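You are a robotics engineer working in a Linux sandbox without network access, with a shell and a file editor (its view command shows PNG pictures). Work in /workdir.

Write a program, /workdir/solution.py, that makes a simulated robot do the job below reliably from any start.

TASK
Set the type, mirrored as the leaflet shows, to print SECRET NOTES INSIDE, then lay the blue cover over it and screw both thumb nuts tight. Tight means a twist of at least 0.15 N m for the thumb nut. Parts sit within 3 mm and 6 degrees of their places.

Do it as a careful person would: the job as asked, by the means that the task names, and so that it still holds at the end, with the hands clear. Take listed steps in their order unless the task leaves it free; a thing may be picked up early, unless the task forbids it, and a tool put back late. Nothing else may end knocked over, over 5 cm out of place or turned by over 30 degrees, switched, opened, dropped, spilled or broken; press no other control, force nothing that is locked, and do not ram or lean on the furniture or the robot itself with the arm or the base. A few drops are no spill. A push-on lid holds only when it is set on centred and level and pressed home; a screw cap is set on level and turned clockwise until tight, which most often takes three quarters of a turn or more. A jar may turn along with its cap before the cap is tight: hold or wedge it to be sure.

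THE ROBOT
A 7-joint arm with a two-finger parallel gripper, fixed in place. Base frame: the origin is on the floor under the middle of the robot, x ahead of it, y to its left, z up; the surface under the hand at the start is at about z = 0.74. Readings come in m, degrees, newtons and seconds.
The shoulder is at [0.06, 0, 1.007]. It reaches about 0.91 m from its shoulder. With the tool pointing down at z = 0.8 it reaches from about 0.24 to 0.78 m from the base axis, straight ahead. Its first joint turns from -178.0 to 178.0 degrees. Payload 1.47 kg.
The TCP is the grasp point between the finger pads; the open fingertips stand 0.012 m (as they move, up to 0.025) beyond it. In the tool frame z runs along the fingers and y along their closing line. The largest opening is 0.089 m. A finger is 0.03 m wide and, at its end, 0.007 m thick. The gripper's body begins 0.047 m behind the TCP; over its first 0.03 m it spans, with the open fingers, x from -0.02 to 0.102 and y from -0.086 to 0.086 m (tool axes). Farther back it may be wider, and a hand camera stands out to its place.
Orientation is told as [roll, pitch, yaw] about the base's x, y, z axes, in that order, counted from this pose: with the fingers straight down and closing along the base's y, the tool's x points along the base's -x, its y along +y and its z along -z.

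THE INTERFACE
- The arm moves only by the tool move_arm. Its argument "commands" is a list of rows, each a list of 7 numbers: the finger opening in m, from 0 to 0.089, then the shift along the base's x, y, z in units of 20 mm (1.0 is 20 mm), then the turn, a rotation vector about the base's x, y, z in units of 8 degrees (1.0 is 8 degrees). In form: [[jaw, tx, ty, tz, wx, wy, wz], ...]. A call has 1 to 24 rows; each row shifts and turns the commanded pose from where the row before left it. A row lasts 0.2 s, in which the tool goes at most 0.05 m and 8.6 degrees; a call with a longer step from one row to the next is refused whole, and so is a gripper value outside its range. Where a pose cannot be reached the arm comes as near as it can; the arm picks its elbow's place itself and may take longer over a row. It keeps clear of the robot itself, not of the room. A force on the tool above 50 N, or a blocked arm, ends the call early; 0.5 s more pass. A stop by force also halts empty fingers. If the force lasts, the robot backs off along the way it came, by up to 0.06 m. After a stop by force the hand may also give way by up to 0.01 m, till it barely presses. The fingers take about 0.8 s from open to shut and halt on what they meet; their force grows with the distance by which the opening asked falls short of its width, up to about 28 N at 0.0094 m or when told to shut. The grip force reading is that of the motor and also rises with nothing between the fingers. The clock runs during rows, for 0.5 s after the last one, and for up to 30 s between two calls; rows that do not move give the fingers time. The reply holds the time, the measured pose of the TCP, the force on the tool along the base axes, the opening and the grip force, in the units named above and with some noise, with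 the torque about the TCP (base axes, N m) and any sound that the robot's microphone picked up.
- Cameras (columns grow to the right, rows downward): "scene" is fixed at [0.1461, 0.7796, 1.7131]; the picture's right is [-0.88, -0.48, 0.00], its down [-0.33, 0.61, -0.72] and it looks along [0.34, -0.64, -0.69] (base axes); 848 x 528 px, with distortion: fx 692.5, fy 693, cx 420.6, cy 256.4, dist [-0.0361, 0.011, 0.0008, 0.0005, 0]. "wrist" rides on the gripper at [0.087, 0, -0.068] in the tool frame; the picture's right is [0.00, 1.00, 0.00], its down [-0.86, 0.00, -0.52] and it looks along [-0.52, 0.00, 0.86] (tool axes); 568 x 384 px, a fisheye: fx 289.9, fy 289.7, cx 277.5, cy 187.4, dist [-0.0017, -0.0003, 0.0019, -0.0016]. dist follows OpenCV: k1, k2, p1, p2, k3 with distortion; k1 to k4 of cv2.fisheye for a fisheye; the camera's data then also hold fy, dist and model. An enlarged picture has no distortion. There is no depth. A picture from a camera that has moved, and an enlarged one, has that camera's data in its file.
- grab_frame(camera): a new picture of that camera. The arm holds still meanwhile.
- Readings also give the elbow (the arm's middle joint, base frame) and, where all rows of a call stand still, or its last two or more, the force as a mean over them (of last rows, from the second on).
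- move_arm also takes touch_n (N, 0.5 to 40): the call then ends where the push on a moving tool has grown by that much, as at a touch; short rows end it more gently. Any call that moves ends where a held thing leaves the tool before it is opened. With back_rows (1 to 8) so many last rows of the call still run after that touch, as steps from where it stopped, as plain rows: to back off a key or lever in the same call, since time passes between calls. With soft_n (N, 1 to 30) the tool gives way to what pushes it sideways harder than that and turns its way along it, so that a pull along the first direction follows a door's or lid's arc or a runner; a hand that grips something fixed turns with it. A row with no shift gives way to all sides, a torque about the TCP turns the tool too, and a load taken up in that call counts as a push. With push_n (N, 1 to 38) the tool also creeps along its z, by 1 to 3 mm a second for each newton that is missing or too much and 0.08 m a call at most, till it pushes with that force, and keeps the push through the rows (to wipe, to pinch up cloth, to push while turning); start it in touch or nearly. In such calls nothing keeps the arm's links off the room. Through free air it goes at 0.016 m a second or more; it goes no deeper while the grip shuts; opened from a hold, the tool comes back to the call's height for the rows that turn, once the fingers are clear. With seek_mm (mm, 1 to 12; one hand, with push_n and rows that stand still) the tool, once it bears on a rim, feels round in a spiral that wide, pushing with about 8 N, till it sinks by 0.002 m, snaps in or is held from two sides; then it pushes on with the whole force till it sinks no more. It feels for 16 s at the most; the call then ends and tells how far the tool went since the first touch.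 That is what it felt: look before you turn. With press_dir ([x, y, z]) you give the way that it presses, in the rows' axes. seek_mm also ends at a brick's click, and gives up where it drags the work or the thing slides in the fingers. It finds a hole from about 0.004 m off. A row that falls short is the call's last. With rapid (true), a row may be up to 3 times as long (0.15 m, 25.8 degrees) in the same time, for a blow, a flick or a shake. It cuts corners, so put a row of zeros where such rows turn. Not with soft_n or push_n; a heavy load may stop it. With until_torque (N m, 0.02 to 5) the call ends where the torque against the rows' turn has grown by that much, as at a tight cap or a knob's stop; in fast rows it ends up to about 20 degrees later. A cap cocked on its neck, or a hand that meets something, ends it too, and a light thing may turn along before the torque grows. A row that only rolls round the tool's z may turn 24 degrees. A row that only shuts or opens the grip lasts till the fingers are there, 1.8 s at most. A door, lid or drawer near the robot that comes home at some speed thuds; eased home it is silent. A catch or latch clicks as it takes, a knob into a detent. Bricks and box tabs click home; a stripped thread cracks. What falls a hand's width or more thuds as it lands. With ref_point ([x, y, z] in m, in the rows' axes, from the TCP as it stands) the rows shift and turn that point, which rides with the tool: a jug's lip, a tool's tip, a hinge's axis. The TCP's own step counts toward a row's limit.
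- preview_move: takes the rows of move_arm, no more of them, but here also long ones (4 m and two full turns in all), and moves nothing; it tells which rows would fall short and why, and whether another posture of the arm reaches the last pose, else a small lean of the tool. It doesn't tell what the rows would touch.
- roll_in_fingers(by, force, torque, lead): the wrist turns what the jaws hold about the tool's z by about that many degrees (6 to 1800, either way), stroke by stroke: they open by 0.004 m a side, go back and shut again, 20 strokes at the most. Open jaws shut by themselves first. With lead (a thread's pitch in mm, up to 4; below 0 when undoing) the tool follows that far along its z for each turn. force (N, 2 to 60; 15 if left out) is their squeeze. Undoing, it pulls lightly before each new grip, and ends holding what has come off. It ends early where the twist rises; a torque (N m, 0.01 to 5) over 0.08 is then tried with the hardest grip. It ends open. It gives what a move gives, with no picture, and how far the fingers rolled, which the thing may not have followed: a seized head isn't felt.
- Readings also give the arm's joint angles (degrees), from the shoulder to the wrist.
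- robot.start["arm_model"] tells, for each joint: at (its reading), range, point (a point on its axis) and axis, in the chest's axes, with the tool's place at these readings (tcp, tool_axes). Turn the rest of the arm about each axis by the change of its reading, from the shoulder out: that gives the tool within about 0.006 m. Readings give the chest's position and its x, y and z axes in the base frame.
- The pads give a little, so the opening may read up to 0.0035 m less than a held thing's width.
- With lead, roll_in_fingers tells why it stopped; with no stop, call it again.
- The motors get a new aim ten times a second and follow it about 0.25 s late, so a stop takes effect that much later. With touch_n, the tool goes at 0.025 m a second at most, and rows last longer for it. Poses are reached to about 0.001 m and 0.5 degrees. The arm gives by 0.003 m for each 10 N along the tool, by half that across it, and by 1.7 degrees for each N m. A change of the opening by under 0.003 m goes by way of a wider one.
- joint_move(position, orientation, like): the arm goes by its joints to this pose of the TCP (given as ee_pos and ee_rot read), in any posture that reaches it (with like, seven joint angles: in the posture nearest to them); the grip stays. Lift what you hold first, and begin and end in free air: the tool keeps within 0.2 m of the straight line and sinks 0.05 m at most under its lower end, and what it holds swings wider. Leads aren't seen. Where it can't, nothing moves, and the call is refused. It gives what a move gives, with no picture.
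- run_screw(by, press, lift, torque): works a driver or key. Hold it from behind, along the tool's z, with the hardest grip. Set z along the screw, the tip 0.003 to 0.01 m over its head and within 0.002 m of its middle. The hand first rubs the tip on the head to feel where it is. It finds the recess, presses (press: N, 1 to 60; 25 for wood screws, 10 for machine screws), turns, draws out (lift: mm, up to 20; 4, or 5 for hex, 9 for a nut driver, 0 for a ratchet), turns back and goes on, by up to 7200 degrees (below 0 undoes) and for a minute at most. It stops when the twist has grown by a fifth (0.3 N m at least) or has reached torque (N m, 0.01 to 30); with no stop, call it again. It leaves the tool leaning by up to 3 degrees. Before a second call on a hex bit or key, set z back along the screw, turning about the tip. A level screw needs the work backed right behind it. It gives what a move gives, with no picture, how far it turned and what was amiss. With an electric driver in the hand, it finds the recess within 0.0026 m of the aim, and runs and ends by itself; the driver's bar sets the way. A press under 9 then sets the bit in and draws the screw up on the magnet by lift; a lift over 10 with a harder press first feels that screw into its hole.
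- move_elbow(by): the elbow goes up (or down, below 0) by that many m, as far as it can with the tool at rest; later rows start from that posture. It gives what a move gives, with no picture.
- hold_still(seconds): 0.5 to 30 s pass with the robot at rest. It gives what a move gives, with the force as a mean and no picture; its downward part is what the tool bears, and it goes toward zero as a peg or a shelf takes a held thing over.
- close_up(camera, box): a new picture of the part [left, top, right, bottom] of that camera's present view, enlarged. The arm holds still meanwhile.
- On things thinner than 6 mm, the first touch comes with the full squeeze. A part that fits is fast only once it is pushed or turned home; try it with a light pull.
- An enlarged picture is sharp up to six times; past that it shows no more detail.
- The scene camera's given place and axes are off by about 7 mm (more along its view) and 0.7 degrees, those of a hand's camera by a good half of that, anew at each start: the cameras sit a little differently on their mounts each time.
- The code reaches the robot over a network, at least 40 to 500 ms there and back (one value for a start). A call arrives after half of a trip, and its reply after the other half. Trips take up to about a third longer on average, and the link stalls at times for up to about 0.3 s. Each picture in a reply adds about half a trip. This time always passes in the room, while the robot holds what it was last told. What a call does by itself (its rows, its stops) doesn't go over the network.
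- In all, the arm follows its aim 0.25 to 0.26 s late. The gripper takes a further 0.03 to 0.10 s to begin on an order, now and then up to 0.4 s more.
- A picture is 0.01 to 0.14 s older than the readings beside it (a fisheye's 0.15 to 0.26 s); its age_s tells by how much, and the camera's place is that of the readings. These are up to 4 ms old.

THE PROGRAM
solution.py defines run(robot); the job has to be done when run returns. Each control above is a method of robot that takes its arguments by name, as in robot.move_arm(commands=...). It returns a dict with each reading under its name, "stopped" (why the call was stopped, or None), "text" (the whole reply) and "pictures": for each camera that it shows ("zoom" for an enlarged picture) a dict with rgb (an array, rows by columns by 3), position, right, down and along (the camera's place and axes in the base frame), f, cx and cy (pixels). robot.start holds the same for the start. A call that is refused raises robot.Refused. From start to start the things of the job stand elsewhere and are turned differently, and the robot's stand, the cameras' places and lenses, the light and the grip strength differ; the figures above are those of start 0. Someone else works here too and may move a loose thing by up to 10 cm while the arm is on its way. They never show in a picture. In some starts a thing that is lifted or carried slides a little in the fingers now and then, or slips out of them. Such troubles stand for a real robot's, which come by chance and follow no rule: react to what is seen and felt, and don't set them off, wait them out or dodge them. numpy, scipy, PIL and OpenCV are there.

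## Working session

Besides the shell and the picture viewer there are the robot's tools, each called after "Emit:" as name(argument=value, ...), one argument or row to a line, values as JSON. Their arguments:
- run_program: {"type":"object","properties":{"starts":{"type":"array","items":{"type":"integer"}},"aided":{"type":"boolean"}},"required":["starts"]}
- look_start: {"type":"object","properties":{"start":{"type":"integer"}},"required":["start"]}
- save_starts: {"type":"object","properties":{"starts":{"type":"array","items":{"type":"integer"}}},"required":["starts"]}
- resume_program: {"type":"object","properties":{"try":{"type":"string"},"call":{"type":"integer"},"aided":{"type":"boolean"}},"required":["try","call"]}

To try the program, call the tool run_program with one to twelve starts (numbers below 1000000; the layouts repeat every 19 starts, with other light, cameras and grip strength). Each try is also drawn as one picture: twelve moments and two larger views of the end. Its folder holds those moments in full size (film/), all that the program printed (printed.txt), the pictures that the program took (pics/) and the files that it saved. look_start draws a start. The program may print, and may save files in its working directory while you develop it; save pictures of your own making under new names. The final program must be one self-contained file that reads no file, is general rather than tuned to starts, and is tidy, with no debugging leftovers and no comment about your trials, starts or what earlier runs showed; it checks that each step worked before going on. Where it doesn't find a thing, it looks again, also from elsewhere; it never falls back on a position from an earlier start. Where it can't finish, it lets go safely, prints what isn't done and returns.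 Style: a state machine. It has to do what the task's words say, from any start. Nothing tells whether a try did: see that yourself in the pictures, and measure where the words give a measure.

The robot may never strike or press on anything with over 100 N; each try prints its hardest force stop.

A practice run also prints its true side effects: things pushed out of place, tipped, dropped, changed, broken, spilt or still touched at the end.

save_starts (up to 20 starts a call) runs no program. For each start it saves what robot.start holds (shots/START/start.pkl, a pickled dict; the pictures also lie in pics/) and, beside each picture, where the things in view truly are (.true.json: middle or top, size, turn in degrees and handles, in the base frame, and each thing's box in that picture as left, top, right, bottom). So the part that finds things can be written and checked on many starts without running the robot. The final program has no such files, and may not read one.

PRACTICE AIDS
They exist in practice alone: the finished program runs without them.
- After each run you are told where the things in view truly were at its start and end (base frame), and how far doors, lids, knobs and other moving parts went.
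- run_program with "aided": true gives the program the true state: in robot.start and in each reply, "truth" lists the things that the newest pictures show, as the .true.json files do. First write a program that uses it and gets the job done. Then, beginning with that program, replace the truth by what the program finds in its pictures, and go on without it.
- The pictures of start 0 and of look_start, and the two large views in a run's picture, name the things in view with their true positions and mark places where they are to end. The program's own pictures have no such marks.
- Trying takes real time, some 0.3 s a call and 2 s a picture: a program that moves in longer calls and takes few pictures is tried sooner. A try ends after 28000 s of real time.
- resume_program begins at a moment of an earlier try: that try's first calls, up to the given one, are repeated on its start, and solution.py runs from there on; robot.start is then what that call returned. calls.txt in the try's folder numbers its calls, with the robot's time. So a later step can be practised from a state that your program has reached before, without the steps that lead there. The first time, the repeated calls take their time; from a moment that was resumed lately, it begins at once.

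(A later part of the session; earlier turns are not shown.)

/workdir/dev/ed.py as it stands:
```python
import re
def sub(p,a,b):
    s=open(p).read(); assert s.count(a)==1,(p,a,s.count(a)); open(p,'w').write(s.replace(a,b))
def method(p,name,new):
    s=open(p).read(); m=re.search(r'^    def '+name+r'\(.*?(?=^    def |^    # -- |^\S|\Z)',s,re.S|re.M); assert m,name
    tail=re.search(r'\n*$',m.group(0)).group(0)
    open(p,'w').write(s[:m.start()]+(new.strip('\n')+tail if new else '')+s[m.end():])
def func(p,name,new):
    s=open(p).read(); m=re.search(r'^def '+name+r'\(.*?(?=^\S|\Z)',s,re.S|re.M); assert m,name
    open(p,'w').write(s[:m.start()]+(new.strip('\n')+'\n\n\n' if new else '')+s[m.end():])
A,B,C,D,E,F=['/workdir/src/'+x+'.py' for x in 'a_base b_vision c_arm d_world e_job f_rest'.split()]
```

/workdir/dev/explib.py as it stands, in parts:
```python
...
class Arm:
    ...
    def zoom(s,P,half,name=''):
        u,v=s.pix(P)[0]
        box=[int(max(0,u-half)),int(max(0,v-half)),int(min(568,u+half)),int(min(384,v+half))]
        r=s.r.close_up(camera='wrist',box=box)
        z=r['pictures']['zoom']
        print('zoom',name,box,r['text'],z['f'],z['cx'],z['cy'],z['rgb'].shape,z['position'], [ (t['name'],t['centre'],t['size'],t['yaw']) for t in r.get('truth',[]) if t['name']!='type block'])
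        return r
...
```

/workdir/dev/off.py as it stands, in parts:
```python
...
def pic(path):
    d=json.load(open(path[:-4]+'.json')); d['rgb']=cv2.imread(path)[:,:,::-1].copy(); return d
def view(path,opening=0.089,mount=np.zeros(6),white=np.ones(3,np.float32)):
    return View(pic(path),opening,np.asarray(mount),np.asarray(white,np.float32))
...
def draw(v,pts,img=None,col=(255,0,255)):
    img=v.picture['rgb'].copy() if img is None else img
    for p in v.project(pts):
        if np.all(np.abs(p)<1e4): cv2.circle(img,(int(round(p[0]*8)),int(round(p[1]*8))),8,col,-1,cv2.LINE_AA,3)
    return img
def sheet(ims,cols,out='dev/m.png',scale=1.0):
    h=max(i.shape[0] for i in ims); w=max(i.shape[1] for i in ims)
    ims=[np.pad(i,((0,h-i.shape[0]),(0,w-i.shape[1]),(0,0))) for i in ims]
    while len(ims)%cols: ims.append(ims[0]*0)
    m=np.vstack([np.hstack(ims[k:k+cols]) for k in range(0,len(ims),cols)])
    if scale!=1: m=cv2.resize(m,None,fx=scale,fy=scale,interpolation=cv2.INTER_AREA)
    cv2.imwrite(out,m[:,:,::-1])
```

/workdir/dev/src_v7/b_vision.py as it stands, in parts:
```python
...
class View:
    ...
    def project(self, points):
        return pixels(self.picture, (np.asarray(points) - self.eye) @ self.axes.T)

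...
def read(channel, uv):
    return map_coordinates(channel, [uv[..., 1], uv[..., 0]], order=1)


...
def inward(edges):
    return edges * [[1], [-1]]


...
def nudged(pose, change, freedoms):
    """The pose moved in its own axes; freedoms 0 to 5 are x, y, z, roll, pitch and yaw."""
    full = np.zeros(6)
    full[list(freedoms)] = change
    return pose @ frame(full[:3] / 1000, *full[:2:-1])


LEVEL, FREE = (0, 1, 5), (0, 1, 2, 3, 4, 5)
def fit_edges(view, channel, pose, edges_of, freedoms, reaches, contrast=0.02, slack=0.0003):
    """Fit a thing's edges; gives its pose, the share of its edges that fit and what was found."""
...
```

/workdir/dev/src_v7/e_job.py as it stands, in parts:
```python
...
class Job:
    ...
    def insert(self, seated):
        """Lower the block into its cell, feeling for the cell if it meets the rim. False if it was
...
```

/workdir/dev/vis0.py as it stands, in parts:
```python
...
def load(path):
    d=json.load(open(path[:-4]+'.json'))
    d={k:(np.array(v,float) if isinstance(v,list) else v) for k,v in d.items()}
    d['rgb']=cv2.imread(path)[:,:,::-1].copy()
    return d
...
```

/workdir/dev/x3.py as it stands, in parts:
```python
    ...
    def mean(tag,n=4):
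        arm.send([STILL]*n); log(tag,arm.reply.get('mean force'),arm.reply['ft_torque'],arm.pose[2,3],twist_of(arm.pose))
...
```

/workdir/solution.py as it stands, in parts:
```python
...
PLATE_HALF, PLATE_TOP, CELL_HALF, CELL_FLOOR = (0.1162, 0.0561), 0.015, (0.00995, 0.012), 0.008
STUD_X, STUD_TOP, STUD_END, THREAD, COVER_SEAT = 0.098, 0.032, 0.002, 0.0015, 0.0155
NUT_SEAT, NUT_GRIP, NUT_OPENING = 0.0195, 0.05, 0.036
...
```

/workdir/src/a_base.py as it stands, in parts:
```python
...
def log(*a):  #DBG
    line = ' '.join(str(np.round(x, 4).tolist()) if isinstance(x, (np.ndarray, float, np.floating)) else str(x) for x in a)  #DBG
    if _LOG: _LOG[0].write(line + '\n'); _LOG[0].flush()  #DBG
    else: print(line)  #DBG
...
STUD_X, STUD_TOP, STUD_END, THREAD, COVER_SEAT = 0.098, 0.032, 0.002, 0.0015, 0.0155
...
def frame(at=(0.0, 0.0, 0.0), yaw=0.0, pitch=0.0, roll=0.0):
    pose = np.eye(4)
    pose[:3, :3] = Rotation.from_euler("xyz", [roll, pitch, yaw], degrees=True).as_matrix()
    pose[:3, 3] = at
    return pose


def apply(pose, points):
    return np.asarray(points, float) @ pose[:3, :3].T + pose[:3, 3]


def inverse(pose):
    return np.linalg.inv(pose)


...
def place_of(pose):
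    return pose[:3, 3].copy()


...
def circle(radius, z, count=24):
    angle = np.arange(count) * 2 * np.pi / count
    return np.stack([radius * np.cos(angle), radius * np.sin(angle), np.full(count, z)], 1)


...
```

```bash
cd /workdir && cat > dev/scale.py <<'E'
import sys,re; sys.path.insert(0,'dev')
from off import *
np.set_printoptions(precision=2,suppress=True,linewidth=200)
ims=[]
for run in sys.argv[1:]:
    L=open(f'runs/{run}/log.txt').read().split('\n')
    js={tuple(json.load(open(f))['position']):f[:-5]+'.png' for f in sorted(glob.glob(f'runs/{run}/pics/*zoom.json'))[::-1]}
    print('==',run)
    sp=None
    for i,l in enumerate(L):
        if l.startswith('STUDPIC'): sp=eval(l[8:])
        if l.startswith('LETTERS'):
            d=eval(l[8:])
            if d['hold'] is None: continue
            plate=np.array(d['plate']); stood=np.array(d['stood']); seen=np.array(d['seen']); eye=np.array(d['eye'])
            side=1 if d['tight']==0 else -1
            res=[]
            for sc in (0,1):
                f=least_squares(lambda x:np.r_[1000*(apply(nudged(plate,x[:3],LEVEL),stood)-(seen+(seen-eye)*sc*x[3]/100))[:,:2].ravel(),0.01*x[3]],np.zeros(4),loss='cauchy',f_scale=0.3)
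                p=nudged(plate,f.x[:3],LEVEL); res.append((apply(p,(side*STUD_X,0,0))[:2]*1000,f.x[3],np.sqrt((f.fun**2).mean()),p))
            after=[x for x in L[i:i+22] if x.startswith(('nut touches','nut seeks','cover lowered'))]
            print('nut%d'%(d['tight']+1) if d['covered'] else 'cover',len(stood),'prior',apply(plate,(side*STUD_X,0,0))[:2]*1000-res[0][0],'scaled',res[1][0]-res[0][0],'s%% %.2f rms %.2f %.2f'%(res[1][1],res[0][2],res[1][2]),[a[:45] for a in after])
            if d['covered'] and sp:
                v=view(js[tuple(sp['cam'])],0.027,d['mount'])
                img=draw(v,apply(res[0][3]@frame((side*STUD_X,0,0)),circle(0.0035,STUD_TOP,12)),col=(255,0,0))
                img=draw(v,apply(res[1][3]@frame((side*STUD_X,0,0)),circle(0.0035,STUD_TOP,12)),img,col=(0,255,0))
                c=v.project(apply(res[1][3],(side*STUD_X,0,0.028))).astype(int)
                ims.append(cv2.resize(img[c[1]-55:c[1]+55,c[0]-55:c[0]+55],None,fx=2,fy=2,interpolation=cv2.INTER_CUBIC)); sp=None
if ims: sheet(ims,6)
E
python3 dev/scale.py 044_start{61,54,39,70,71,72}
```

```text
== 044_start61
cover 8 prior [0.39 0.86] scaled [-0.01 -0.11] s% 0.50 rms 0.13 0.03 ['cover lowered [0.51, -0.0996, 7.0176] [-0.201']
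nut1 8 prior [0.87 0.55] scaled [0.35 0.03] s% 0.50 rms 0.14 0.08 ['nut touches [-0.0266, 0.1159, -6.7092]']
nut2 10 prior [-1.27 -1.39] scaled [ 0.23 -0.49] s% 0.37 rms 0.13 0.09 ['nut touches [-0.483, -0.6671, -6.9551]']
== 044_start54
cover 8 prior [0.31 0.04] scaled [-0.01 -0.08] s% 0.38 rms 0.10 0.04 ['cover lowered [0.4202, -0.3304, 6.1797] [-0.1']
nut1 8 prior [0.97 0.12] scaled [0.08 0.01] s% 0.13 rms 0.08 0.07 ['nut touches [-0.8525, 0.2496, -6.7767]']
nut2 11 prior [-1.53 -0.44] scaled [-0.37  0.73] s% -0.53 rms 0.19 0.10 ['nut touches [0.0658, 0.157, -3.1749]', 'nut seeks [-0.6342, 0.257, -6.5749]']
== 044_start39
cover 8 prior [-0.29 -0.05] scaled [-0.01 -0.08] s% 0.37 rms 0.10 0.04 ['cover lowered [-0.1239, -0.3796, 6.5675] [-0.']
nut1 10 prior [-0.02  0.45] scaled [-0.28 -0.09] s% -0.32 rms 0.13 0.09 ['nut touches [-0.3187, 0.6913, -5.9435]']
nut2 13 prior [ 1.52 -1.38] scaled [ 0.37 -0.7 ] s% 0.69 rms 0.23 0.09 ['nut touches [0.0173, -0.9245, -7.5554]']
== 044_start70
cover 9 prior [ 0.29 -0.5 ] scaled [ 0.02 -0.1 ] s% 0.40 rms 0.10 0.03 ['cover lowered [0.188, -0.2236, 5.9586] [0.162']
nut1 10 prior [0.98 0.26] scaled [0.17 0.07] s% 0.22 rms 0.10 0.08 ['nut touches [0.343, -0.2479, -6.8429]']
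nut2 14 prior [ 0.01 -0.57] scaled [-0.39  0.48] s% -0.48 rms 0.18 0.11 ['nut touches [1.0101, 0.729, -2.5492]', 'nut seeks [-1.7899, -0.671, -6.8492]']
== 044_start71
cover 9 prior [0.61 0.1 ] scaled [-0.01 -0.06] s% 0.34 rms 0.09 0.04 ['cover lowered [-0.3064, 1.0458, 6.8436] [-0.0']
nut1 8 prior [1.49 0.07] scaled [0.39 0.03] s% 0.57 rms 0.17 0.09 ['nut touches [-0.5491, 0.6672, -6.3818]']
nut2 10 prior [-2.12 -0.68] scaled [-0.19  0.67] s% -0.48 rms 0.17 0.12 ['nut touches [0.2536, -0.3048, -6.4413]']
== 044_start72
cover 9 prior [0.78 0.08] scaled [ 0.01 -0.06] s% 0.23 rms 0.06 0.03 ['cover lowered [0.3071, -0.121, 6.2895] [0.124']
nut1 13 prior [1.47 0.36] scaled [-0.32 -0.32] s% -0.37 rms 0.15 0.09 ['nut touches [0.1746, 0.1642, -6.5472]']
nut2 12 prior [-2.24 -0.93] scaled [-0.44  0.29] s% -0.50 rms 0.19 0.14 ['nut touches [-0.0582, 1.1409, -2.6055]', 'nut seeks [-1.0582, -0.8591, -6.8055]']
```

View /workdir/dev/m.png

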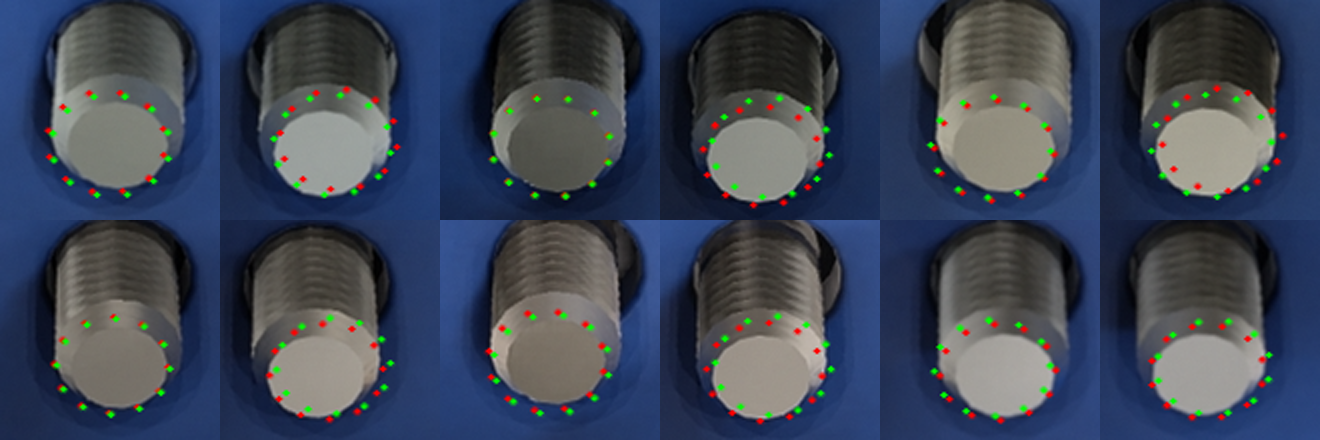

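```bash
cd /workdir && cat > dev/stud.py <<'E'
import sys,re; sys.path.insert(0,'dev')
from off import *
np.set_printoptions(precision=2,suppress=True,linewidth=200)
ims=[];out={1:[],-1:[]}
def top(view,pose): return inward(np.stack([circle(0.003,STUD_TOP,36),circle(1,0,36)],1))
for run in sys.argv[1:]:
    L=open(f'runs/{run}/log.txt').read().split('\n')
    js={tuple(json.load(open(f))['position']):f[:-5]+'.png' for f in sorted(glob.glob(f'runs/{run}/pics/*zoom.json'))[::-1]}
    sp=None; got={}
    for i,l in enumerate(L):
        if l.startswith('STUDPIC'): sp=eval(l[8:])
        if l.startswith('LETTERS') and sp:
            d=eval(l[8:])
            plate=np.array(d['plate']); stood=np.array(d['stood']); seen=np.array(d['seen']); eye=np.array(d['eye'])
            side=1 if d['tight']==0 else -1
            f=least_squares(lambda x:1000*(apply(nudged(plate,x,LEVEL),stood)-seen)[:,:2].ravel(),np.zeros(3),loss='cauchy',f_scale=0.3)
            p=nudged(plate,f.x,LEVEL); stud=p@frame((side*STUD_X,0,0))
            v=view(js[tuple(sp['cam'])],0.027,d['mount'])
            fit,share,_=fit_edges(v,v.grey/100,stud,top,(0,1),(0.0015,0.0008,0.0005),0.01)
            off=apply(inverse(stud),place_of(fit))[:2]*1000; out[side].append(off); got[side]=place_of(fit)
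            after=[x[12:] for x in L[i:i+22] if x.startswith(('nut touches'))]
            t=np.array(eval(after[0]))
            err=(place_of(stud)-place_of(fit))[:2]*1000+t[:2]
            print(run,side,'stud-pred (plate)',off,'share %.2f'%share,'nut-stud world',err,'%.2f'%np.hypot(*err),'touch z',t[2])
            img=draw(v,apply(fit,circle(0.003,STUD_TOP,12)),col=(255,0,0))
            c=v.project(apply(fit,(0,0,0.028))).astype(int)
            ims.append(cv2.resize(img[c[1]-55:c[1]+55,c[0]-55:c[0]+55],None,fx=2,fy=2,interpolation=cv2.INTER_CUBIC)); sp=None
    print('   half distance',np.linalg.norm(got[1]-got[-1])*500)
for s in out: print(s,np.mean(out[s],0),np.std(out[s],0))
sheet(ims,6)
E
python3 dev/stud.py 044_start{61,54,39,70,71,72}; for s in 61 54 39 70 71 72; do echo $s drops $(grep -c DROPPED runs/044_start$s/log.txt) $(sed -n '/STATE start_nut/,$p' runs/044_start$s/log.txt | grep "^tight\|^plate" | awk '/^tight/{printf "%s(%s) ", substr($2,1,1), $3} /^plate/{printf "P "}'); done
```

```text
044_start61 1 stud-pred (plate) [-0.28  0.57] share 0.75 nut-stud world [-0.59 -0.18] 0.61 touch z -6.7092
044_start61 -1 stud-pred (plate) [-0.18 -0.1 ] share 0.42 nut-stud world [-0.38 -0.85] 0.93 touch z -6.9551
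   half distance 98.38415925356935
044_start54 1 stud-pred (plate) [-0.14  0.4 ] share 0.64 nut-stud world [-1.25  0.11] 1.26 touch z -6.7767
044_start54 -1 stud-pred (plate) [0.34 0.15] share 1.00 nut-stud world [-0.08  0.49] 0.50 touch z -3.1749
   half distance 97.87094042206304
044_start39 1 stud-pred (plate) [-0.48  0.12] share 0.81 nut-stud world [-0.44  0.21] 0.49 touch z -5.9435
044_start39 -1 stud-pred (plate) [0.99 0.78] share 0.97 nut-stud world [-0.75  0.08] 0.75 touch z -7.5554
   half distance 97.61148780411084
044_start70 1 stud-pred (plate) [-0.31  0.37] share 0.69 nut-stud world [-0.02 -0.56] 0.56 touch z -6.8429
044_start70 -1 stud-pred (plate) [0.64 0.32] share 1.00 nut-stud world [0.7  1.37] 1.54 touch z -2.5492
   half distance 97.50549552691317
044_start71 1 stud-pred (plate) [-0.3  0.4] share 0.58 nut-stud world [-0.95  0.37] 1.02 touch z -6.3818
044_start71 -1 stud-pred (plate) [0.29 0.25] share 0.83 nut-stud world [ 0.01 -0.01] 0.01 touch z -6.4413
   half distance 97.7604258037622
044_start72 1 stud-pred (plate) [-0.41  0.27] share 1.00 nut-stud world [-0.09 -0.25] 0.26 touch z -6.5472
044_start72 -1 stud-pred (plate) [0.26 0.27] share 0.86 nut-stud world [-0.33  1.4 ] 1.44 touch z -2.6055
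   half distance 97.6230942993065
1 [-0.32  0.35] [0.11 0.14]
-1 [0.39 0.28] [0.36 0.26]
61 drops 0 F(0.0003) T(0.0002) F(-0.0002) T(0.0002) P
54 drops 0 F(0.0001) T(0.0004) F(0.0) T(0.0) P
39 drops 0 F(-0.0001) T(0.0003) F(0.0004) T(0.0003) P
70 drops 0 F(0.0003) T(0.0001) P F(0.0002) F(0.0002) T(0.0002) P
71 drops 0 T(0.0003) F(0.0002) T(-0.0002) P
72 drops 0 F(-0.0001) T(-0.0002) F(-0.0001) T(0.0004) P
```

```bash
cd /workdir && python3 - <<'E'
import sys; sys.path.insert(0,'dev')
from ed import *
sub(A,'= 0.098, 0.032, 0.002','= 0.0977, 0.032, 0.002')
E
rm -rf dev/src_v8; cp -r src dev/src_v8; python3 dev/final.py /workdir/solution.py; grep -n "DBG\|log(\|open(" solution.py; wc -l solution.py
```

```text
2144 lines; over 100: 0
undefined set()
2143 solution.py
```

Emit:
run_program(
  starts=[73,74,75,76,77,78,79,80,81,82,83,84],
)

```text
start 73: the program ran to its end; ended at 1205 s after 705 calls; force stops 0; side effects: none; picture: runs/045_start73/film.png
truly, at the start (base frame, m): type block middle [0.448, -0.03, 0.756], turned 33.0 degrees; type block middle [0.612, -0.224, 0.756], turned 149.0 degrees; type block middle [0.782, 0.191, 0.756], turned -178.0 degrees; type block middle [0.417, -0.162, 0.756], turned 69.0 degrees; type block middle [0.405, -0.1, 0.756], turned 125.0 degrees; type block middle [0.561, 0.214, 0.756], turned -142.0 degrees; type block middle [0.575, -0.331, 0.756], turned -179.0 degrees; type block middle [0.399, -0.335, 0.756], turned -20.0 degrees; type block middle [0.672, 0.163, 0.756], turned -94.0 degrees; type block middle [0.457, 0.184, 0.756], turned -136.0 degrees; type block middle [0.452, -0.377, 0.756], turned 120.0 degrees; type block middle [0.483, 0.129, 0.756], turned 61.0 degrees; type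 block middle [0.629, -0.354, 0.756], turned -88.0 degrees; type block middle [0.86, 0.164, 0.756], turned -72.0 degrees; type block middle [0.651, 0.31, 0.756], turned -8.0 degrees; type block middle [0.752, 0.072, 0.756], turned 96.0 degrees
truly, at the end (base frame, m): type block middle [0.606, -0.124, 0.764], turned -90.0 degrees; type block middle [0.606, -0.102, 0.764], turned -90.0 degrees; type block middle [0.605, -0.081, 0.764], turned -90.0 degrees; type block middle [0.605, -0.059, 0.764], turned -90.0 degrees; type block middle [0.605, -0.037, 0.764], turned -90.0 degrees; type block middle [0.569, -0.07, 0.764], turned -90.0 degrees; type block middle [0.569, -0.114, 0.764], turned 90.0 degrees; type block middle [0.568, -0.092, 0.764], turned 90.0 degrees; type block middle [0.605, -0.015, 0.764], turned -90.0 degrees; type block middle [0.568, -0.048, 0.764], turned -90.0 degrees; type block middle [0.568, -0.026, 0.764], turned -90.0 degrees; type block middle [0.532, -0.125, 0.764], turned -90.0 degrees; type block middle [0.532, -0.103, 0.764], turned 90.0 degrees; type block middle [0.531, -0.081, 0.764], turned -90.0 degrees; type block middle [0.531, -0.059, 0.764], turned 90.0 degrees; type block middle [0.531, -0.037, 0.764], turned -90.0 degrees
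The type is set, the cover lies on it and both thumb nuts are tight.

start 74: the program ran to its end; ended at 1247 s after 797 calls; force stops 0; side effects: none; picture: runs/045_start74/film.png
truly, at the start (base frame, m): type block middle [0.612, -0.203, 0.756], turned -10.0 degrees; type block middle [0.602, -0.136, 0.756], turned 39.0 degrees; type block middle [0.586, 0.258, 0.756], turned 82.0 degrees; type block middle [0.792, -0.142, 0.756], turned 120.0 degrees; type block middle [0.621, -0.289, 0.756], turned 105.0 degrees; type block middle [0.826, 0.341, 0.756], turned -36.0 degrees; type block middle [0.458, 0.008, 0.756], turned 26.0 degrees; type block middle [0.701, -0.135, 0.756], turned -68.0 degrees; type block middle [0.389, 0.328, 0.756], turned 42.0 degrees; type block middle [0.689, 0.354, 0.756], turned -79.0 degrees; type block middle [0.561, -0.217, 0.756], turned 164.0 degrees; type block middle [0.707, 0.298, 0.756], turned 1.0 degrees; type block middle [0.474, -0.201, 0.756], turned -105.0 degrees; type block middle [0.626, 0.291, 0.756], turned -14.0 degrees; type block middle [0.459, 0.225, 0.756], turned 110.0 degrees; type block middle [0.519, 0.386, 0.756], turned 159.0 degrees
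truly, at the end (base frame, m): type block middle [0.529, 0.07, 0.764], turned -91.0 degrees; type block middle [0.604, 0.112, 0.764], turned -91.0 degrees; type block middle [0.602, 0.068, 0.764], turned -91.0 degrees; type block middle [0.603, 0.09, 0.764], turned -91.0 degrees; type block middle [0.566, 0.102, 0.764], turned -91.0 degrees; type block middle [0.566, 0.08, 0.764], turned -91.0 degrees; type block middle [0.565, 0.035, 0.764], turned -91.0 degrees; type block middle [0.566, 0.057, 0.764], turned 89.0 degrees; type block middle [0.604, 0.134, 0.764], turned -91.0 degrees; type block middle [0.53, 0.135, 0.764], turned -91.0 degrees; type block middle [0.602, 0.024, 0.764], turned -91.0 degrees; type block middle [0.529, 0.092, 0.764], turned -91.0 degrees; type block middle [0.528, 0.047, 0.764], turned 89.0 degrees; type block middle [0.567, 0.123, 0.764], turned -91.0 degrees; type block middle [0.528, 0.025, 0.764], turned -91.0 degrees; type block middle [0.53, 0.113, 0.764], turned -91.0 degrees
The type is set, the cover lies on it and both thumb nuts are tight.

start 75: the program ran to its end; ended at 1340 s after 775 calls; force stops 0; side effects: none; picture: runs/045_start75/film.png
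truly, at the start (base frame, m): type block middle [0.693, -0.199, 0.756], turned 158.0 degrees; type block middle [0.535, -0.242, 0.756], turned 41.0 degrees; type block middle [0.579, 0.396, 0.756], turned 113.0 degrees; type block middle [0.435, -0.015, 0.756], turned 101.0 degrees; type block middle [0.813, -0.083, 0.756], turned -18.0 degrees; type block middle [0.747, 0.182, 0.756], turned -131.0 degrees; type block middle [0.427, -0.257, 0.756], turned -117.0 degrees; type block middle [0.618, -0.26, 0.756], turned 159.0 degrees; type block middle [0.42, 0.399, 0.756], turned 76.0 degrees; type block middle [0.646, 0.374, 0.756], turned 27.0 degrees; type block middle [0.464, -0.158, 0.756], turned 96.0 degrees; type block middle [0.616, 0.24, 0.756], turned 41.0 degrees; type block middle [0.767, -0.122, 0.756], turned -90.0 degrees; type block middle [0.672, 0.315, 0.756], turned 89.0 degrees; type block middle [0.753, 0.365, 0.756], turned -89.0 degrees; type block middle [0.414, 0.251, 0.756], turned -103.0 degrees
truly, at the end (base frame, m): type block middle [0.562, 0.074, 0.764], turned -89.0 degrees; type block middle [0.6, -0.003, 0.764], turned -89.0 degrees; type block middle [0.6, 0.019, 0.764], turned -89.0 degrees; type block middle [0.6, 0.041, 0.764], turned -89.0 degrees; type block middle [0.599, 0.063, 0.764], turned -89.0 degrees; type block middle [0.563, 0.03, 0.764], turned -89.0 degrees; type block middle [0.563, -0.014, 0.764], turned 91.0 degrees; type block middle [0.563, 0.008, 0.764], turned -89.0 degrees; type block middle [0.599, 0.085, 0.764], turned -89.0 degrees; type block middle [0.525, 0.084, 0.764], turned -89.0 degrees; type block middle [0.6, -0.025, 0.764], turned -89.0 degrees; type block middle [0.526, -0.026,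 0.764], turned 91.0 degrees; type block middle [0.526, -0.004, 0.764], turned 90.0 degrees; type block middle [0.526, 0.019, 0.764], turned -90.0 degrees; type block middle [0.526, 0.04, 0.764], turned 91.0 degrees; type block middle [0.525, 0.062, 0.764], turned -89.0 degrees
The type is set, the cover lies on it and both thumb nuts are tight.

start 76: the program ran to its end; ended at 1287 s after 699 calls; force stops 0; side effects: none; picture: runs/045_start76/film.png
truly, at the start (base frame, m): type block middle [0.598, -0.277, 0.756], turned 78.0 degrees; type block middle [0.784, -0.298, 0.756], turned -27.0 degrees; type block middle [0.314, 0.116, 0.756], turned 59.0 degrees; type block middle [0.737, -0.199, 0.756], turned 88.0 degrees; type block middle [0.56, -0.201, 0.756], turned -162.0 degrees; type block middle [0.53, 0.168, 0.756], turned -27.0 degrees; type block middle [0.59, -0.415, 0.756], turned 105.0 degrees; type block middle [0.634, -0.183, 0.756], turned 121.0 degrees; type block middle [0.651, 0.155, 0.756], turned -9.0 degrees; type block middle [0.681, 0.26, 0.756], turned -79.0 degrees; type block middle [0.517, -0.287, 0.756], turned -123.0 degrees; type block middle [0.596, 0.161, 0.756], turned 16.0 degrees; type block middle [0.631, -0.326, 0.756], turned 61.0 degrees; type block middle [0.596, 0.338, 0.756], turned -25.0 degrees; type block middle [0.418, -0.056, 0.756], turned -143.0 degrees; type block middle [0.479, 0.176, 0.756], turned -101.0 degrees
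truly, at the end (base frame, m): type block middle [0.607, -0.076, 0.764], turned -90.0 degrees; type block middle [0.57, 0.002, 0.764], turned -90.0 degrees; type block middle [0.607, -0.032, 0.764], turned -90.0 degrees; type block middle [0.607, -0.01, 0.764], turned -91.0 degrees; type block middle [0.607, -0.054, 0.764], turned -90.0 degrees; type block middle [0.607, 0.034, 0.764], turned -90.0 degrees; type block middle [0.533, -0.053, 0.764], turned 90.0 degrees; type block middle [0.57, -0.042, 0.764], turned -90.0 degrees; type block middle [0.57, -0.021, 0.764], turned -90.0 degrees; type block middle [0.607, 0.012, 0.764], turned -90.0 degrees; type block middle [0.57, 0.023, 0.764], turned -91.0 degrees; type block middle [0.533, -0.01, 0.764], turned 90.0 degrees; type block middle [0.57, -0.065, 0.764], turned -90.0 degrees; type block middle [0.533, -0.032, 0.764], turned -90.0 degrees; type block middle [0.533, -0.075, 0.764], turned 90.0 degrees; type block middle [0.533, 0.012, 0.764], turned -90.0 degrees
The type is set, the cover lies on it and both thumb nuts are tight.

start 77: the program ran to its end; ended at 1265 s after 742 calls; force stops 0; side effects: none; picture: runs/045_start77/film.png
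truly, at the start (base frame, m): type block middle [0.404, 0.146, 0.756], turned 100.0 degrees; type block middle [0.438, -0.154, 0.756], turned -156.0 degrees; type block middle [0.759, 0.241, 0.756], turned 105.0 degrees; type block middle [0.548, -0.144, 0.756], turned -85.0 degrees; type block middle [0.594, -0.118, 0.756], turned -54.0 degrees; type block middle [0.543, 0.409, 0.756], turned -39.0 degrees; type block middle [0.377, -0.135, 0.756], turned -151.0 degrees; type block middle [0.655, -0.111, 0.756], turned -17.0 degrees; type block middle [0.496, 0.365, 0.756], turned -31.0 degrees; type block middle [0.768, 0.296, 0.756], turned -72.0 degrees; type block middle [0.766, -0.167, 0.756], turned 56.0 degrees; type block middle [0.402, -0.072, 0.756], turned -94.0 degrees; type block middle [0.741, -0.089, 0.756], turned 2.0 degrees; type block middle [0.433, 0.251, 0.756], turned -111.0 degrees; type block middle [0.65, 0.432, 0.756], turned -128.0 degrees; type block middle [0.429, 0.194, 0.756], turned 41.0 degrees
truly, at the end (base frame, m): type block middle [0.599, 0.025, 0.764], turned -92.0 degrees; type block middle [0.565, 0.103, 0.764], turned -92.0 degrees; type block middle [0.601, 0.069, 0.764], turned -92.0 degrees; type block middle [0.602, 0.09, 0.764], turned -92.0 degrees; type block middle [0.602, 0.112, 0.764], turned -92.0 degrees; type block middle [0.564, 0.081, 0.764], turned -92.0 degrees; type block middle [0.526, 0.049, 0.764], turned 88.0 degrees; type block middle [0.563, 0.059, 0.764], turned 88.0 degrees; type block middle [0.603, 0.134, 0.764], turned -92.0 degrees; type block middle [0.529, 0.137, 0.764], turned -92.0 degrees; type block middle [0.527, 0.071, 0.764], turned -92.0 degrees; type block middle [0.525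, 0.027, 0.764], turned 88.0 degrees; type block middle [0.563, 0.036, 0.764], turned 88.0 degrees; type block middle [0.565, 0.124, 0.764], turned -92.0 degrees; type block middle [0.528, 0.092, 0.764], turned -92.0 degrees; type block middle [0.528, 0.115, 0.764], turned -92.0 degrees
The type is set, the cover lies on it and both thumb nuts are tight.

start 78: the program ran to its end; ended at 1134 s after 712 calls; force stops 0; side effects: none; picture: runs/045_start78/film.png
truly, at the start (base frame, m): type block middle [0.435, -0.256, 0.756], turned -33.0 degrees; type block middle [0.745, 0.042, 0.756], turned 71.0 degrees; type block middle [0.362, 0.422, 0.756], turned -45.0 degrees; type block middle [0.383, 0.039, 0.756], turned 155.0 degrees; type block middle [0.744, -0.01, 0.756], turned -126.0 degrees; type block middle [0.51, 0.283, 0.756], turned -49.0 degrees; type block middle [0.718, -0.11, 0.756], turned -131.0 degrees; type block middle [0.689, -0.21, 0.756], turned 9.0 degrees; type block middle [0.405, 0.181, 0.756], turned 130.0 degrees; type block middle [0.382, 0.278, 0.756], turned 163.0 degrees; type block middle [0.548, -0.091, 0.756], turned 88.0 degrees; type block middle [0.591, 0.236, 0.756], turned -61.0 degrees; type block middle [0.353, 0.088, 0.756], turned 165.0 degrees; type block middle [0.631, 0.439, 0.756], turned -58.0 degrees; type block middle [0.733, 0.25, 0.756], turned -171.0 degrees; type block middle [0.356, 0.215, 0.756], turned -3.0 degrees
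truly, at the end (base frame, m): type block middle [0.518, 0.121, 0.764], turned -90.0 degrees; type block middle [0.518, 0.099, 0.764], turned -90.0 degrees; type block middle [0.555, 0.066, 0.764], turned -89.0 degrees; type block middle [0.555, 0.088, 0.764], turned -89.0 degrees; type block middle [0.555, 0.044, 0.764], turned -90.0 degrees; type block middle [0.519, 0.077, 0.764], turned -90.0 degrees; type block middle [0.482, 0.043, 0.764], turned 90.0 degrees; type block middle [0.519, 0.054, 0.764], turned -90.0 degrees; type block middle [0.555, 0.132, 0.764], turned -90.0 degrees; type block middle [0.555, 0.11, 0.764], turned -90.0 degrees; type block middle [0.555, 0.022, 0.764], turned -90.0 degrees; type block middle [0.482, 0.021, 0.764], turned 90.0 degrees; type block middle [0.518, 0.032, 0.764], turned -90.0 degrees; type block middle [0.481, 0.065, 0.764], turned -90.0 degrees; type block middle [0.481, 0.087, 0.764], turned -90.0 degrees; type block middle [0.481, 0.109, 0.764], turned -90.0 degrees
The type is set, the cover lies on it and both thumb nuts are tight.

start 79: the program ran to its end; ended at 1671 s after 982 calls; force stops 0; side effects: none; picture: runs/045_start79/film.png
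truly, at the start (base frame, m): type block middle [0.53, 0.241, 0.756], turned -5.0 degrees; type block middle [0.71, -0.163, 0.756], turned 35.0 degrees; type block middle [0.485, 0.348, 0.756], turned -139.0 degrees; type block middle [0.441, -0.095, 0.756], turned 77.0 degrees; type block middle [0.532, -0.136, 0.756], turned -67.0 degrees; type block middle [0.621, 0.231, 0.756], turned 129.0 degrees; type block middle [0.397, 0.047, 0.756], turned -88.0 degrees; type block middle [0.539, -0.199, 0.756], turned 49.0 degrees; type block middle [0.682, 0.313, 0.756], turned -89.0 degrees; type block middle [0.716, -0.064, 0.756], turned -36.0 degrees; type block middle [0.606, -0.209, 0.756], turned -15.0 degrees; type block middle [0.484, 0.259, 0.756], turned -21.0 degrees; type block middle [0.383, 0.092, 0.756], turned 85.0 degrees; type block middle [0.392, 0.185, 0.756], turned 151.0 degrees; type block middle [0.734, 0.271, 0.756], turned 139.0 degrees; type block middle [0.594, 0.419, 0.756], turned -147.0 degrees
truly, at the end (base frame, m): type block middle [0.552, 0.022, 0.764], turned -92.0 degrees; type block middle [0.518, 0.1, 0.764], turned -92.0 degrees; type block middle [0.554, 0.066, 0.764], turned -92.0 degrees; type block middle [0.554, 0.088, 0.764], turned -92.0 degrees; type block middle [0.553, 0.044, 0.764], turned -92.0 degrees; type block middle [0.555, 0.132, 0.764], turned -92.0 degrees; type block middle [0.516, 0.034, 0.764], turned 88.0 degrees; type block middle [0.516, 0.056, 0.764], turned -92.0 degrees; type block middle [0.517, 0.078, 0.764], turned -92.0 degrees; type block middle [0.555, 0.11, 0.764], turned -92.0 degrees; type block middle [0.48, 0.068, 0.764], turned -92.0 degrees; type block middle [0.478, 0.025,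 0.764], turned 88.0 degrees; type block middle [0.479, 0.046, 0.764], turned -92.0 degrees; type block middle [0.518, 0.122, 0.764], turned -92.0 degrees; type block middle [0.48, 0.09, 0.764], turned -92.0 degrees; type block middle [0.481, 0.112, 0.764], turned -92.0 degrees
Stopped: could not set a nut on its stud. Not done: tightening 2 of the thumb nuts.

start 80: the program ran to its end; ended at 1092 s after 681 calls; force stops 0; side effects: none; picture: runs/045_start80/film.png
truly, at the start (base frame, m): type block middle [0.521, 0.106, 0.756], turned -166.0 degrees; type block middle [0.355, -0.271, 0.756], turned 32.0 degrees; type block middle [0.366, 0.202, 0.756], turned 131.0 degrees; type block middle [0.428, -0.407, 0.756], turned -26.0 degrees; type block middle [0.505, -0.26, 0.756], turned 60.0 degrees; type block middle [0.428, 0.026, 0.756], turned 44.0 degrees; type block middle [0.737, -0.304, 0.756], turned -5.0 degrees; type block middle [0.606, -0.236, 0.756], turned -10.0 degrees; type block middle [0.634, 0.114, 0.756], turned 157.0 degrees; type block middle [0.488, 0.284, 0.756], turned -65.0 degrees; type block middle [0.575, -0.429, 0.756], turned -63.0 degrees; type block middle [0.417, -0.102, 0.756], turned 17.0 degrees; type block middle [0.651, -0.33, 0.756], turned 132.0 degrees; type block middle [0.419, -0.047, 0.756], turned 115.0 degrees; type block middle [0.528, 0.222, 0.756], turned -84.0 degrees; type block middle [0.646, 0.214, 0.756], turned -17.0 degrees
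truly, at the end (base frame, m): type block middle [0.511, -0.03, 0.764], turned -88.0 degrees; type block middle [0.512, -0.052, 0.764], turned -88.0 degrees; type block middle [0.549, -0.084, 0.764], turned -88.0 degrees; type block middle [0.549, -0.062, 0.764], turned -88.0 degrees; type block middle [0.55, -0.106, 0.764], turned -88.0 degrees; type block middle [0.547, -0.018, 0.764], turned -88.0 degrees; type block middle [0.477, -0.108, 0.764], turned 92.0 degrees; type block middle [0.513, -0.096, 0.764], turned 92.0 degrees; type block middle [0.512, -0.074, 0.764], turned -88.0 degrees; type block middle [0.473, -0.02, 0.764], turned -88.0 degrees; type block middle [0.476, -0.086, 0.764], turned -88.0 degrees; type block middle [0.477, -0.13, 0.764], turned -88.0 degrees; type block middle [0.514, -0.118, 0.764], turned -88.0 degrees; type block middle [0.551, -0.128, 0.764], turned -88.0 degrees; type block middle [0.475, -0.064, 0.764], turned 92.0 degrees; type block middle [0.474, -0.042, 0.764], turned -88.0 degrees
The type is set, the cover lies on it and both thumb nuts are tight.

start 81: the program ran to its end; ended at 1018 s after 642 calls; force stops 0; side effects: none; picture: runs/045_start81/film.png
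truly, at the start (base frame, m): type block middle [0.553, -0.228, 0.756], turned -62.0 degrees; type block middle [0.542, -0.317, 0.756], turned 148.0 degrees; type block middle [0.662, 0.287, 0.756], turned 176.0 degrees; type block middle [0.474, -0.19, 0.756], turned -160.0 degrees; type block middle [0.49, -0.356, 0.756], turned -19.0 degrees; type block middle [0.418, -0.052, 0.756], turned -164.0 degrees; type block middle [0.64, -0.305, 0.756], turned 48.0 degrees; type block middle [0.317, -0.012, 0.756], turned -153.0 degrees; type block middle [0.424, 0.171, 0.756], turned 121.0 degrees; type block middle [0.574, 0.152, 0.756], turned 117.0 degrees; type block middle [0.324, -0.111, 0.756], turned -81.0 degrees; type block middle [0.74, -0.177, 0.756], turned 98.0 degrees; type block middle [0.318, -0.184, 0.756], turned -177.0 degrees; type block middle [0.417, 0.018, 0.756], turned -57.0 degrees; type block middle [0.492, 0.197, 0.756], turned -13.0 degrees; type block middle [0.683, 0.212, 0.756], turned 42.0 degrees
truly, at the end (base frame, m): type block middle [0.519, 0.024, 0.764], turned -90.0 degrees; type block middle [0.556, 0.013, 0.764], turned -90.0 degrees; type block middle [0.556, -0.031, 0.764], turned -89.0 degrees; type block middle [0.556, -0.009, 0.764], turned -90.0 degrees; type block middle [0.482, 0.035, 0.764], turned -89.0 degrees; type block middle [0.556, 0.035, 0.764], turned -90.0 degrees; type block middle [0.482, -0.053, 0.764], turned -89.0 degrees; type block middle [0.519, -0.042, 0.764], turned 90.0 degrees; type block middle [0.519, -0.02, 0.764], turned -89.0 degrees; type block middle [0.556, -0.053, 0.764], turned -90.0 degrees; type block middle [0.482, -0.031, 0.764], turned -90.0 degrees; type block middle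 [0.482, -0.01, 0.764], turned -90.0 degrees; type block middle [0.519, -0.064, 0.764], turned 90.0 degrees; type block middle [0.556, -0.075, 0.764], turned -89.0 degrees; type block middle [0.482, -0.075, 0.764], turned 90.0 degrees; type block middle [0.482, 0.012, 0.764], turned -90.0 degrees
The type is set, the cover lies on it and both thumb nuts are tight.

start 82: the program ran to its end; ended at 1119 s after 696 calls; force stops 0; side effects: none; picture: runs/045_start82/film.png
truly, at the start (base frame, m): type block middle [0.415, -0.115, 0.756], turned -106.0 degrees; type block middle [0.356, -0.138, 0.756], turned 117.0 degrees; type block middle [0.479, 0.192, 0.756], turned -133.0 degrees; type block middle [0.583, -0.428, 0.756], turned 123.0 degrees; type block middle [0.653, -0.456, 0.756], turned -167.0 degrees; type block middle [0.538, 0.073, 0.756], turned 44.0 degrees; type block middle [0.429, -0.43, 0.756], turned -61.0 degrees; type block middle [0.747, -0.278, 0.756], turned 106.0 degrees; type block middle [0.667, 0.191, 0.756], turned 80.0 degrees; type block middle [0.492, 0.042, 0.756], turned -142.0 degrees; type block middle [0.441, -0.338, 0.756], turned 2.0 degrees; type block middle [0.367, 0.082, 0.756], turned 84.0 degrees; type block middle [0.581, -0.363, 0.756], turned -14.0 degrees; type block middle [0.626, 0.112, 0.756], turned -51.0 degrees; type block middle [0.399, 0.259, 0.756], turned 90.0 degrees; type block middle [0.426, -0.159, 0.756], turned 111.0 degrees
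truly, at the end (base frame, m): type block middle [0.602, -0.174, 0.764], turned -88.0 degrees; type block middle [0.599, -0.086, 0.764], turned -88.0 degrees; type block middle [0.601, -0.13, 0.764], turned -88.0 degrees; type block middle [0.6, -0.108, 0.764], turned -88.0 degrees; type block middle [0.524, -0.066, 0.764], turned -88.0 degrees; type block middle [0.598, -0.064, 0.764], turned -88.0 degrees; type block middle [0.528, -0.154, 0.764], turned 92.0 degrees; type block middle [0.564, -0.142, 0.764], turned -88.0 degrees; type block middle [0.563, -0.12, 0.764], turned -88.0 degrees; type block middle [0.601, -0.152, 0.764], turned -88.0 degrees; type block middle [0.526, -0.133, 0.764], turned -88.0 degrees; type block middle [0.528, -0.176, 0.764], turned -88.0 degrees; type block middle [0.565, -0.164, 0.764], turned 92.0 degrees; type block middle [0.562, -0.076, 0.764], turned -89.0 degrees; type block middle [0.526, -0.11, 0.764], turned -88.0 degrees; type block middle [0.525, -0.089, 0.764], turned -88.0 degrees
The type is set, the cover lies on it and both thumb nuts are tight.

start 83: the program ran to its end; ended at 1297 s after 710 calls; force stops 0; side effects: none; picture: runs/045_start83/film.png
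truly, at the start (base frame, m): type block middle [0.739, -0.204, 0.756], turned -78.0 degrees; type block middle [0.406, 0.028, 0.756], turned 26.0 degrees; type block middle [0.524, 0.236, 0.756], turned 99.0 degrees; type block middle [0.675, -0.269, 0.756], turned 147.0 degrees; type block middle [0.756, -0.1, 0.756], turned -15.0 degrees; type block middle [0.631, 0.389, 0.756], turned -14.0 degrees; type block middle [0.475, 0.151, 0.756], turned -21.0 degrees; type block middle [0.788, -0.159, 0.756], turned -160.0 degrees; type block middle [0.629, 0.316, 0.756], turned -162.0 degrees; type block middle [0.58, 0.266, 0.756], turned -20.0 degrees; type block middle [0.45, 0.083, 0.756], turned -19.0 degrees; type block middle [0.577, 0.475, 0.756], turned 60.0 degrees; type block middle [0.504, -0.164, 0.756], turned -5.0 degrees; type block middle [0.444, 0.244, 0.756], turned -8.0 degrees; type block middle [0.523, 0.474, 0.756], turned -23.0 degrees; type block middle [0.629, 0.231, 0.756], turned -98.0 degrees
truly, at the end (base frame, m): type block middle [0.53, 0.069, 0.764], turned -91.0 degrees; type block middle [0.604, 0.046, 0.764], turned -91.0 degrees; type block middle [0.604, 0.068, 0.764], turned -91.0 degrees; type block middle [0.604, 0.09, 0.764], turned -91.0 degrees; type block middle [0.568, 0.102, 0.764], turned -91.0 degrees; type block middle [0.567, 0.08, 0.764], turned -91.0 degrees; type block middle [0.567, 0.036, 0.764], turned 89.0 degrees; type block middle [0.567, 0.058, 0.764], turned -90.0 degrees; type block middle [0.605, 0.134, 0.764], turned -91.0 degrees; type block middle [0.605, 0.112, 0.764], turned -91.0 degrees; type block middle [0.604, 0.024, 0.764], turned -91.0 degrees; type block middle [0.53, 0.025, 0.764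], turned 89.0 degrees; type block middle [0.53, 0.047, 0.764], turned 89.0 degrees; type block middle [0.568, 0.124, 0.764], turned -91.0 degrees; type block middle [0.531, 0.091, 0.764], turned 89.0 degrees; type block middle [0.531, 0.113, 0.764], turned -91.0 degrees
The type is set, the cover lies on it and both thumb nuts are tight.

start 84: the program ran to its end; ended at 1290 s after 741 calls; force stops 0; side effects: none; picture: runs/045_start84/film.png
truly, at the start (base frame, m): type block middle [0.576, -0.263, 0.756], turned -92.0 degrees; type block middle [0.386, 0.02, 0.756], turned 41.0 degrees; type block middle [0.531, -0.184, 0.756], turned 66.0 degrees; type block middle [0.698, -0.184, 0.756], turned -22.0 degrees; type block middle [0.429, -0.161, 0.756], turned 75.0 degrees; type block middle [0.492, 0.167, 0.756], turned -99.0 degrees; type block middle [0.484, -0.046, 0.756], turned -73.0 degrees; type block middle [0.552, -0.306, 0.756], turned 147.0 degrees; type block middle [0.772, 0.221, 0.756], turned 81.0 degrees; type block middle [0.657, -0.253, 0.756], turned -79.0 degrees; type block middle [0.483, -0.183, 0.756], turned -58.0 degrees; type block middle [0.615, 0.267, 0.756], turned -39.0 degrees; type block middle [0.762, -0.191, 0.756], turned 59.0 degrees; type block middle [0.621, 0.136, 0.756], turned -9.0 degrees; type block middle [0.69, 0.271, 0.756], turned 150.0 degrees; type block middle [0.497, 0.255, 0.756], turned 131.0 degrees
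truly, at the end (base frame, m): type block middle [0.529, -0.033, 0.764], turned -88.0 degrees; type block middle [0.602, 0.012, 0.764], turned -88.0 degrees; type block middle [0.603, -0.031, 0.764], turned -88.0 degrees; type block middle [0.603, -0.01, 0.764], turned -88.0 degrees; type block middle [0.565, 0.0, 0.764], turned -89.0 degrees; type block middle [0.601, 0.034, 0.764], turned -88.0 degrees; type block middle [0.567, -0.065, 0.764], turned -88.0 degrees; type block middle [0.566, -0.043, 0.764], turned -88.0 degrees; type block middle [0.566, -0.021, 0.764], turned -88.0 degrees; type block middle [0.527, 0.032, 0.764], turned -89.0 degrees; type block middle [0.565, 0.022, 0.764], turned -88.0 degrees; type block middle [0.531, -0.077, 0.764], turned 92.0 degrees; type block middle [0.53, -0.055, 0.764], turned -88.0 degrees; type block middle [0.604, -0.075, 0.764], turned -88.0 degrees; type block middle [0.529, -0.011, 0.764], turned -88.0 degrees; type block middle [0.528, 0.01, 0.764], turned -90.0 degrees
The type is set, the cover lies on it and both thumb nuts are tight.
```

```bash
cd /workdir && ls runs/045_start79/pics | grep png | tail -90 | cut -c1-4 | tr '\n' ' '; python3 - <<'E'
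import sys; sys.path.insert(0,'dev')
from off import *
fs=sorted(glob.glob('runs/045_start79/pics/*zoom.png'),key=lambda f:int(os.path.basename(f).split('_')[0]))[-72:-36]
ims=[]
for f in fs:
    i=cv2.resize(pic(f)['rgb'],(230,230),interpolation=cv2.INTER_AREA); cv2.putText(i,os.path.basename(f)[:4],(4,18),0,0.6,(255,0,0),2); ims.append(i)
sheet(ims,6)
E
```

```text
264_ 273_ 285_ 287_ 292_ 300_ 303_ 310_ 321_ 323_ 331_ 338_ 341_ 347_ 360_ 363_ 370_ 382_ 384_ 396_ 401_ 413_ 415_ 425_ 434_ 445_ 447_ 456_ 467_ 469_ 481_ 487_ 499_ 501_ 504_ 512_ 514_ 525_ 527_ 540_ 544_ 548_ 555_ 556_ 587_ 591_ 595_ 607_ 611_ 616_ 624_ 625_ 648_ 649_ 678_ 682_ 686_ 694_ 695_ 718_ 719_ 750_ 754_ 758_ 765_ 766_ 790_ 791_ 822_ 826_ 830_ 838_ 839_ 859_ 860_ 892_ 896_ 900_ 908_ 909_ 929_ 930_ 960_ 964_ 969_ 978_ 982_ 986_ 994_ 995_ 
```

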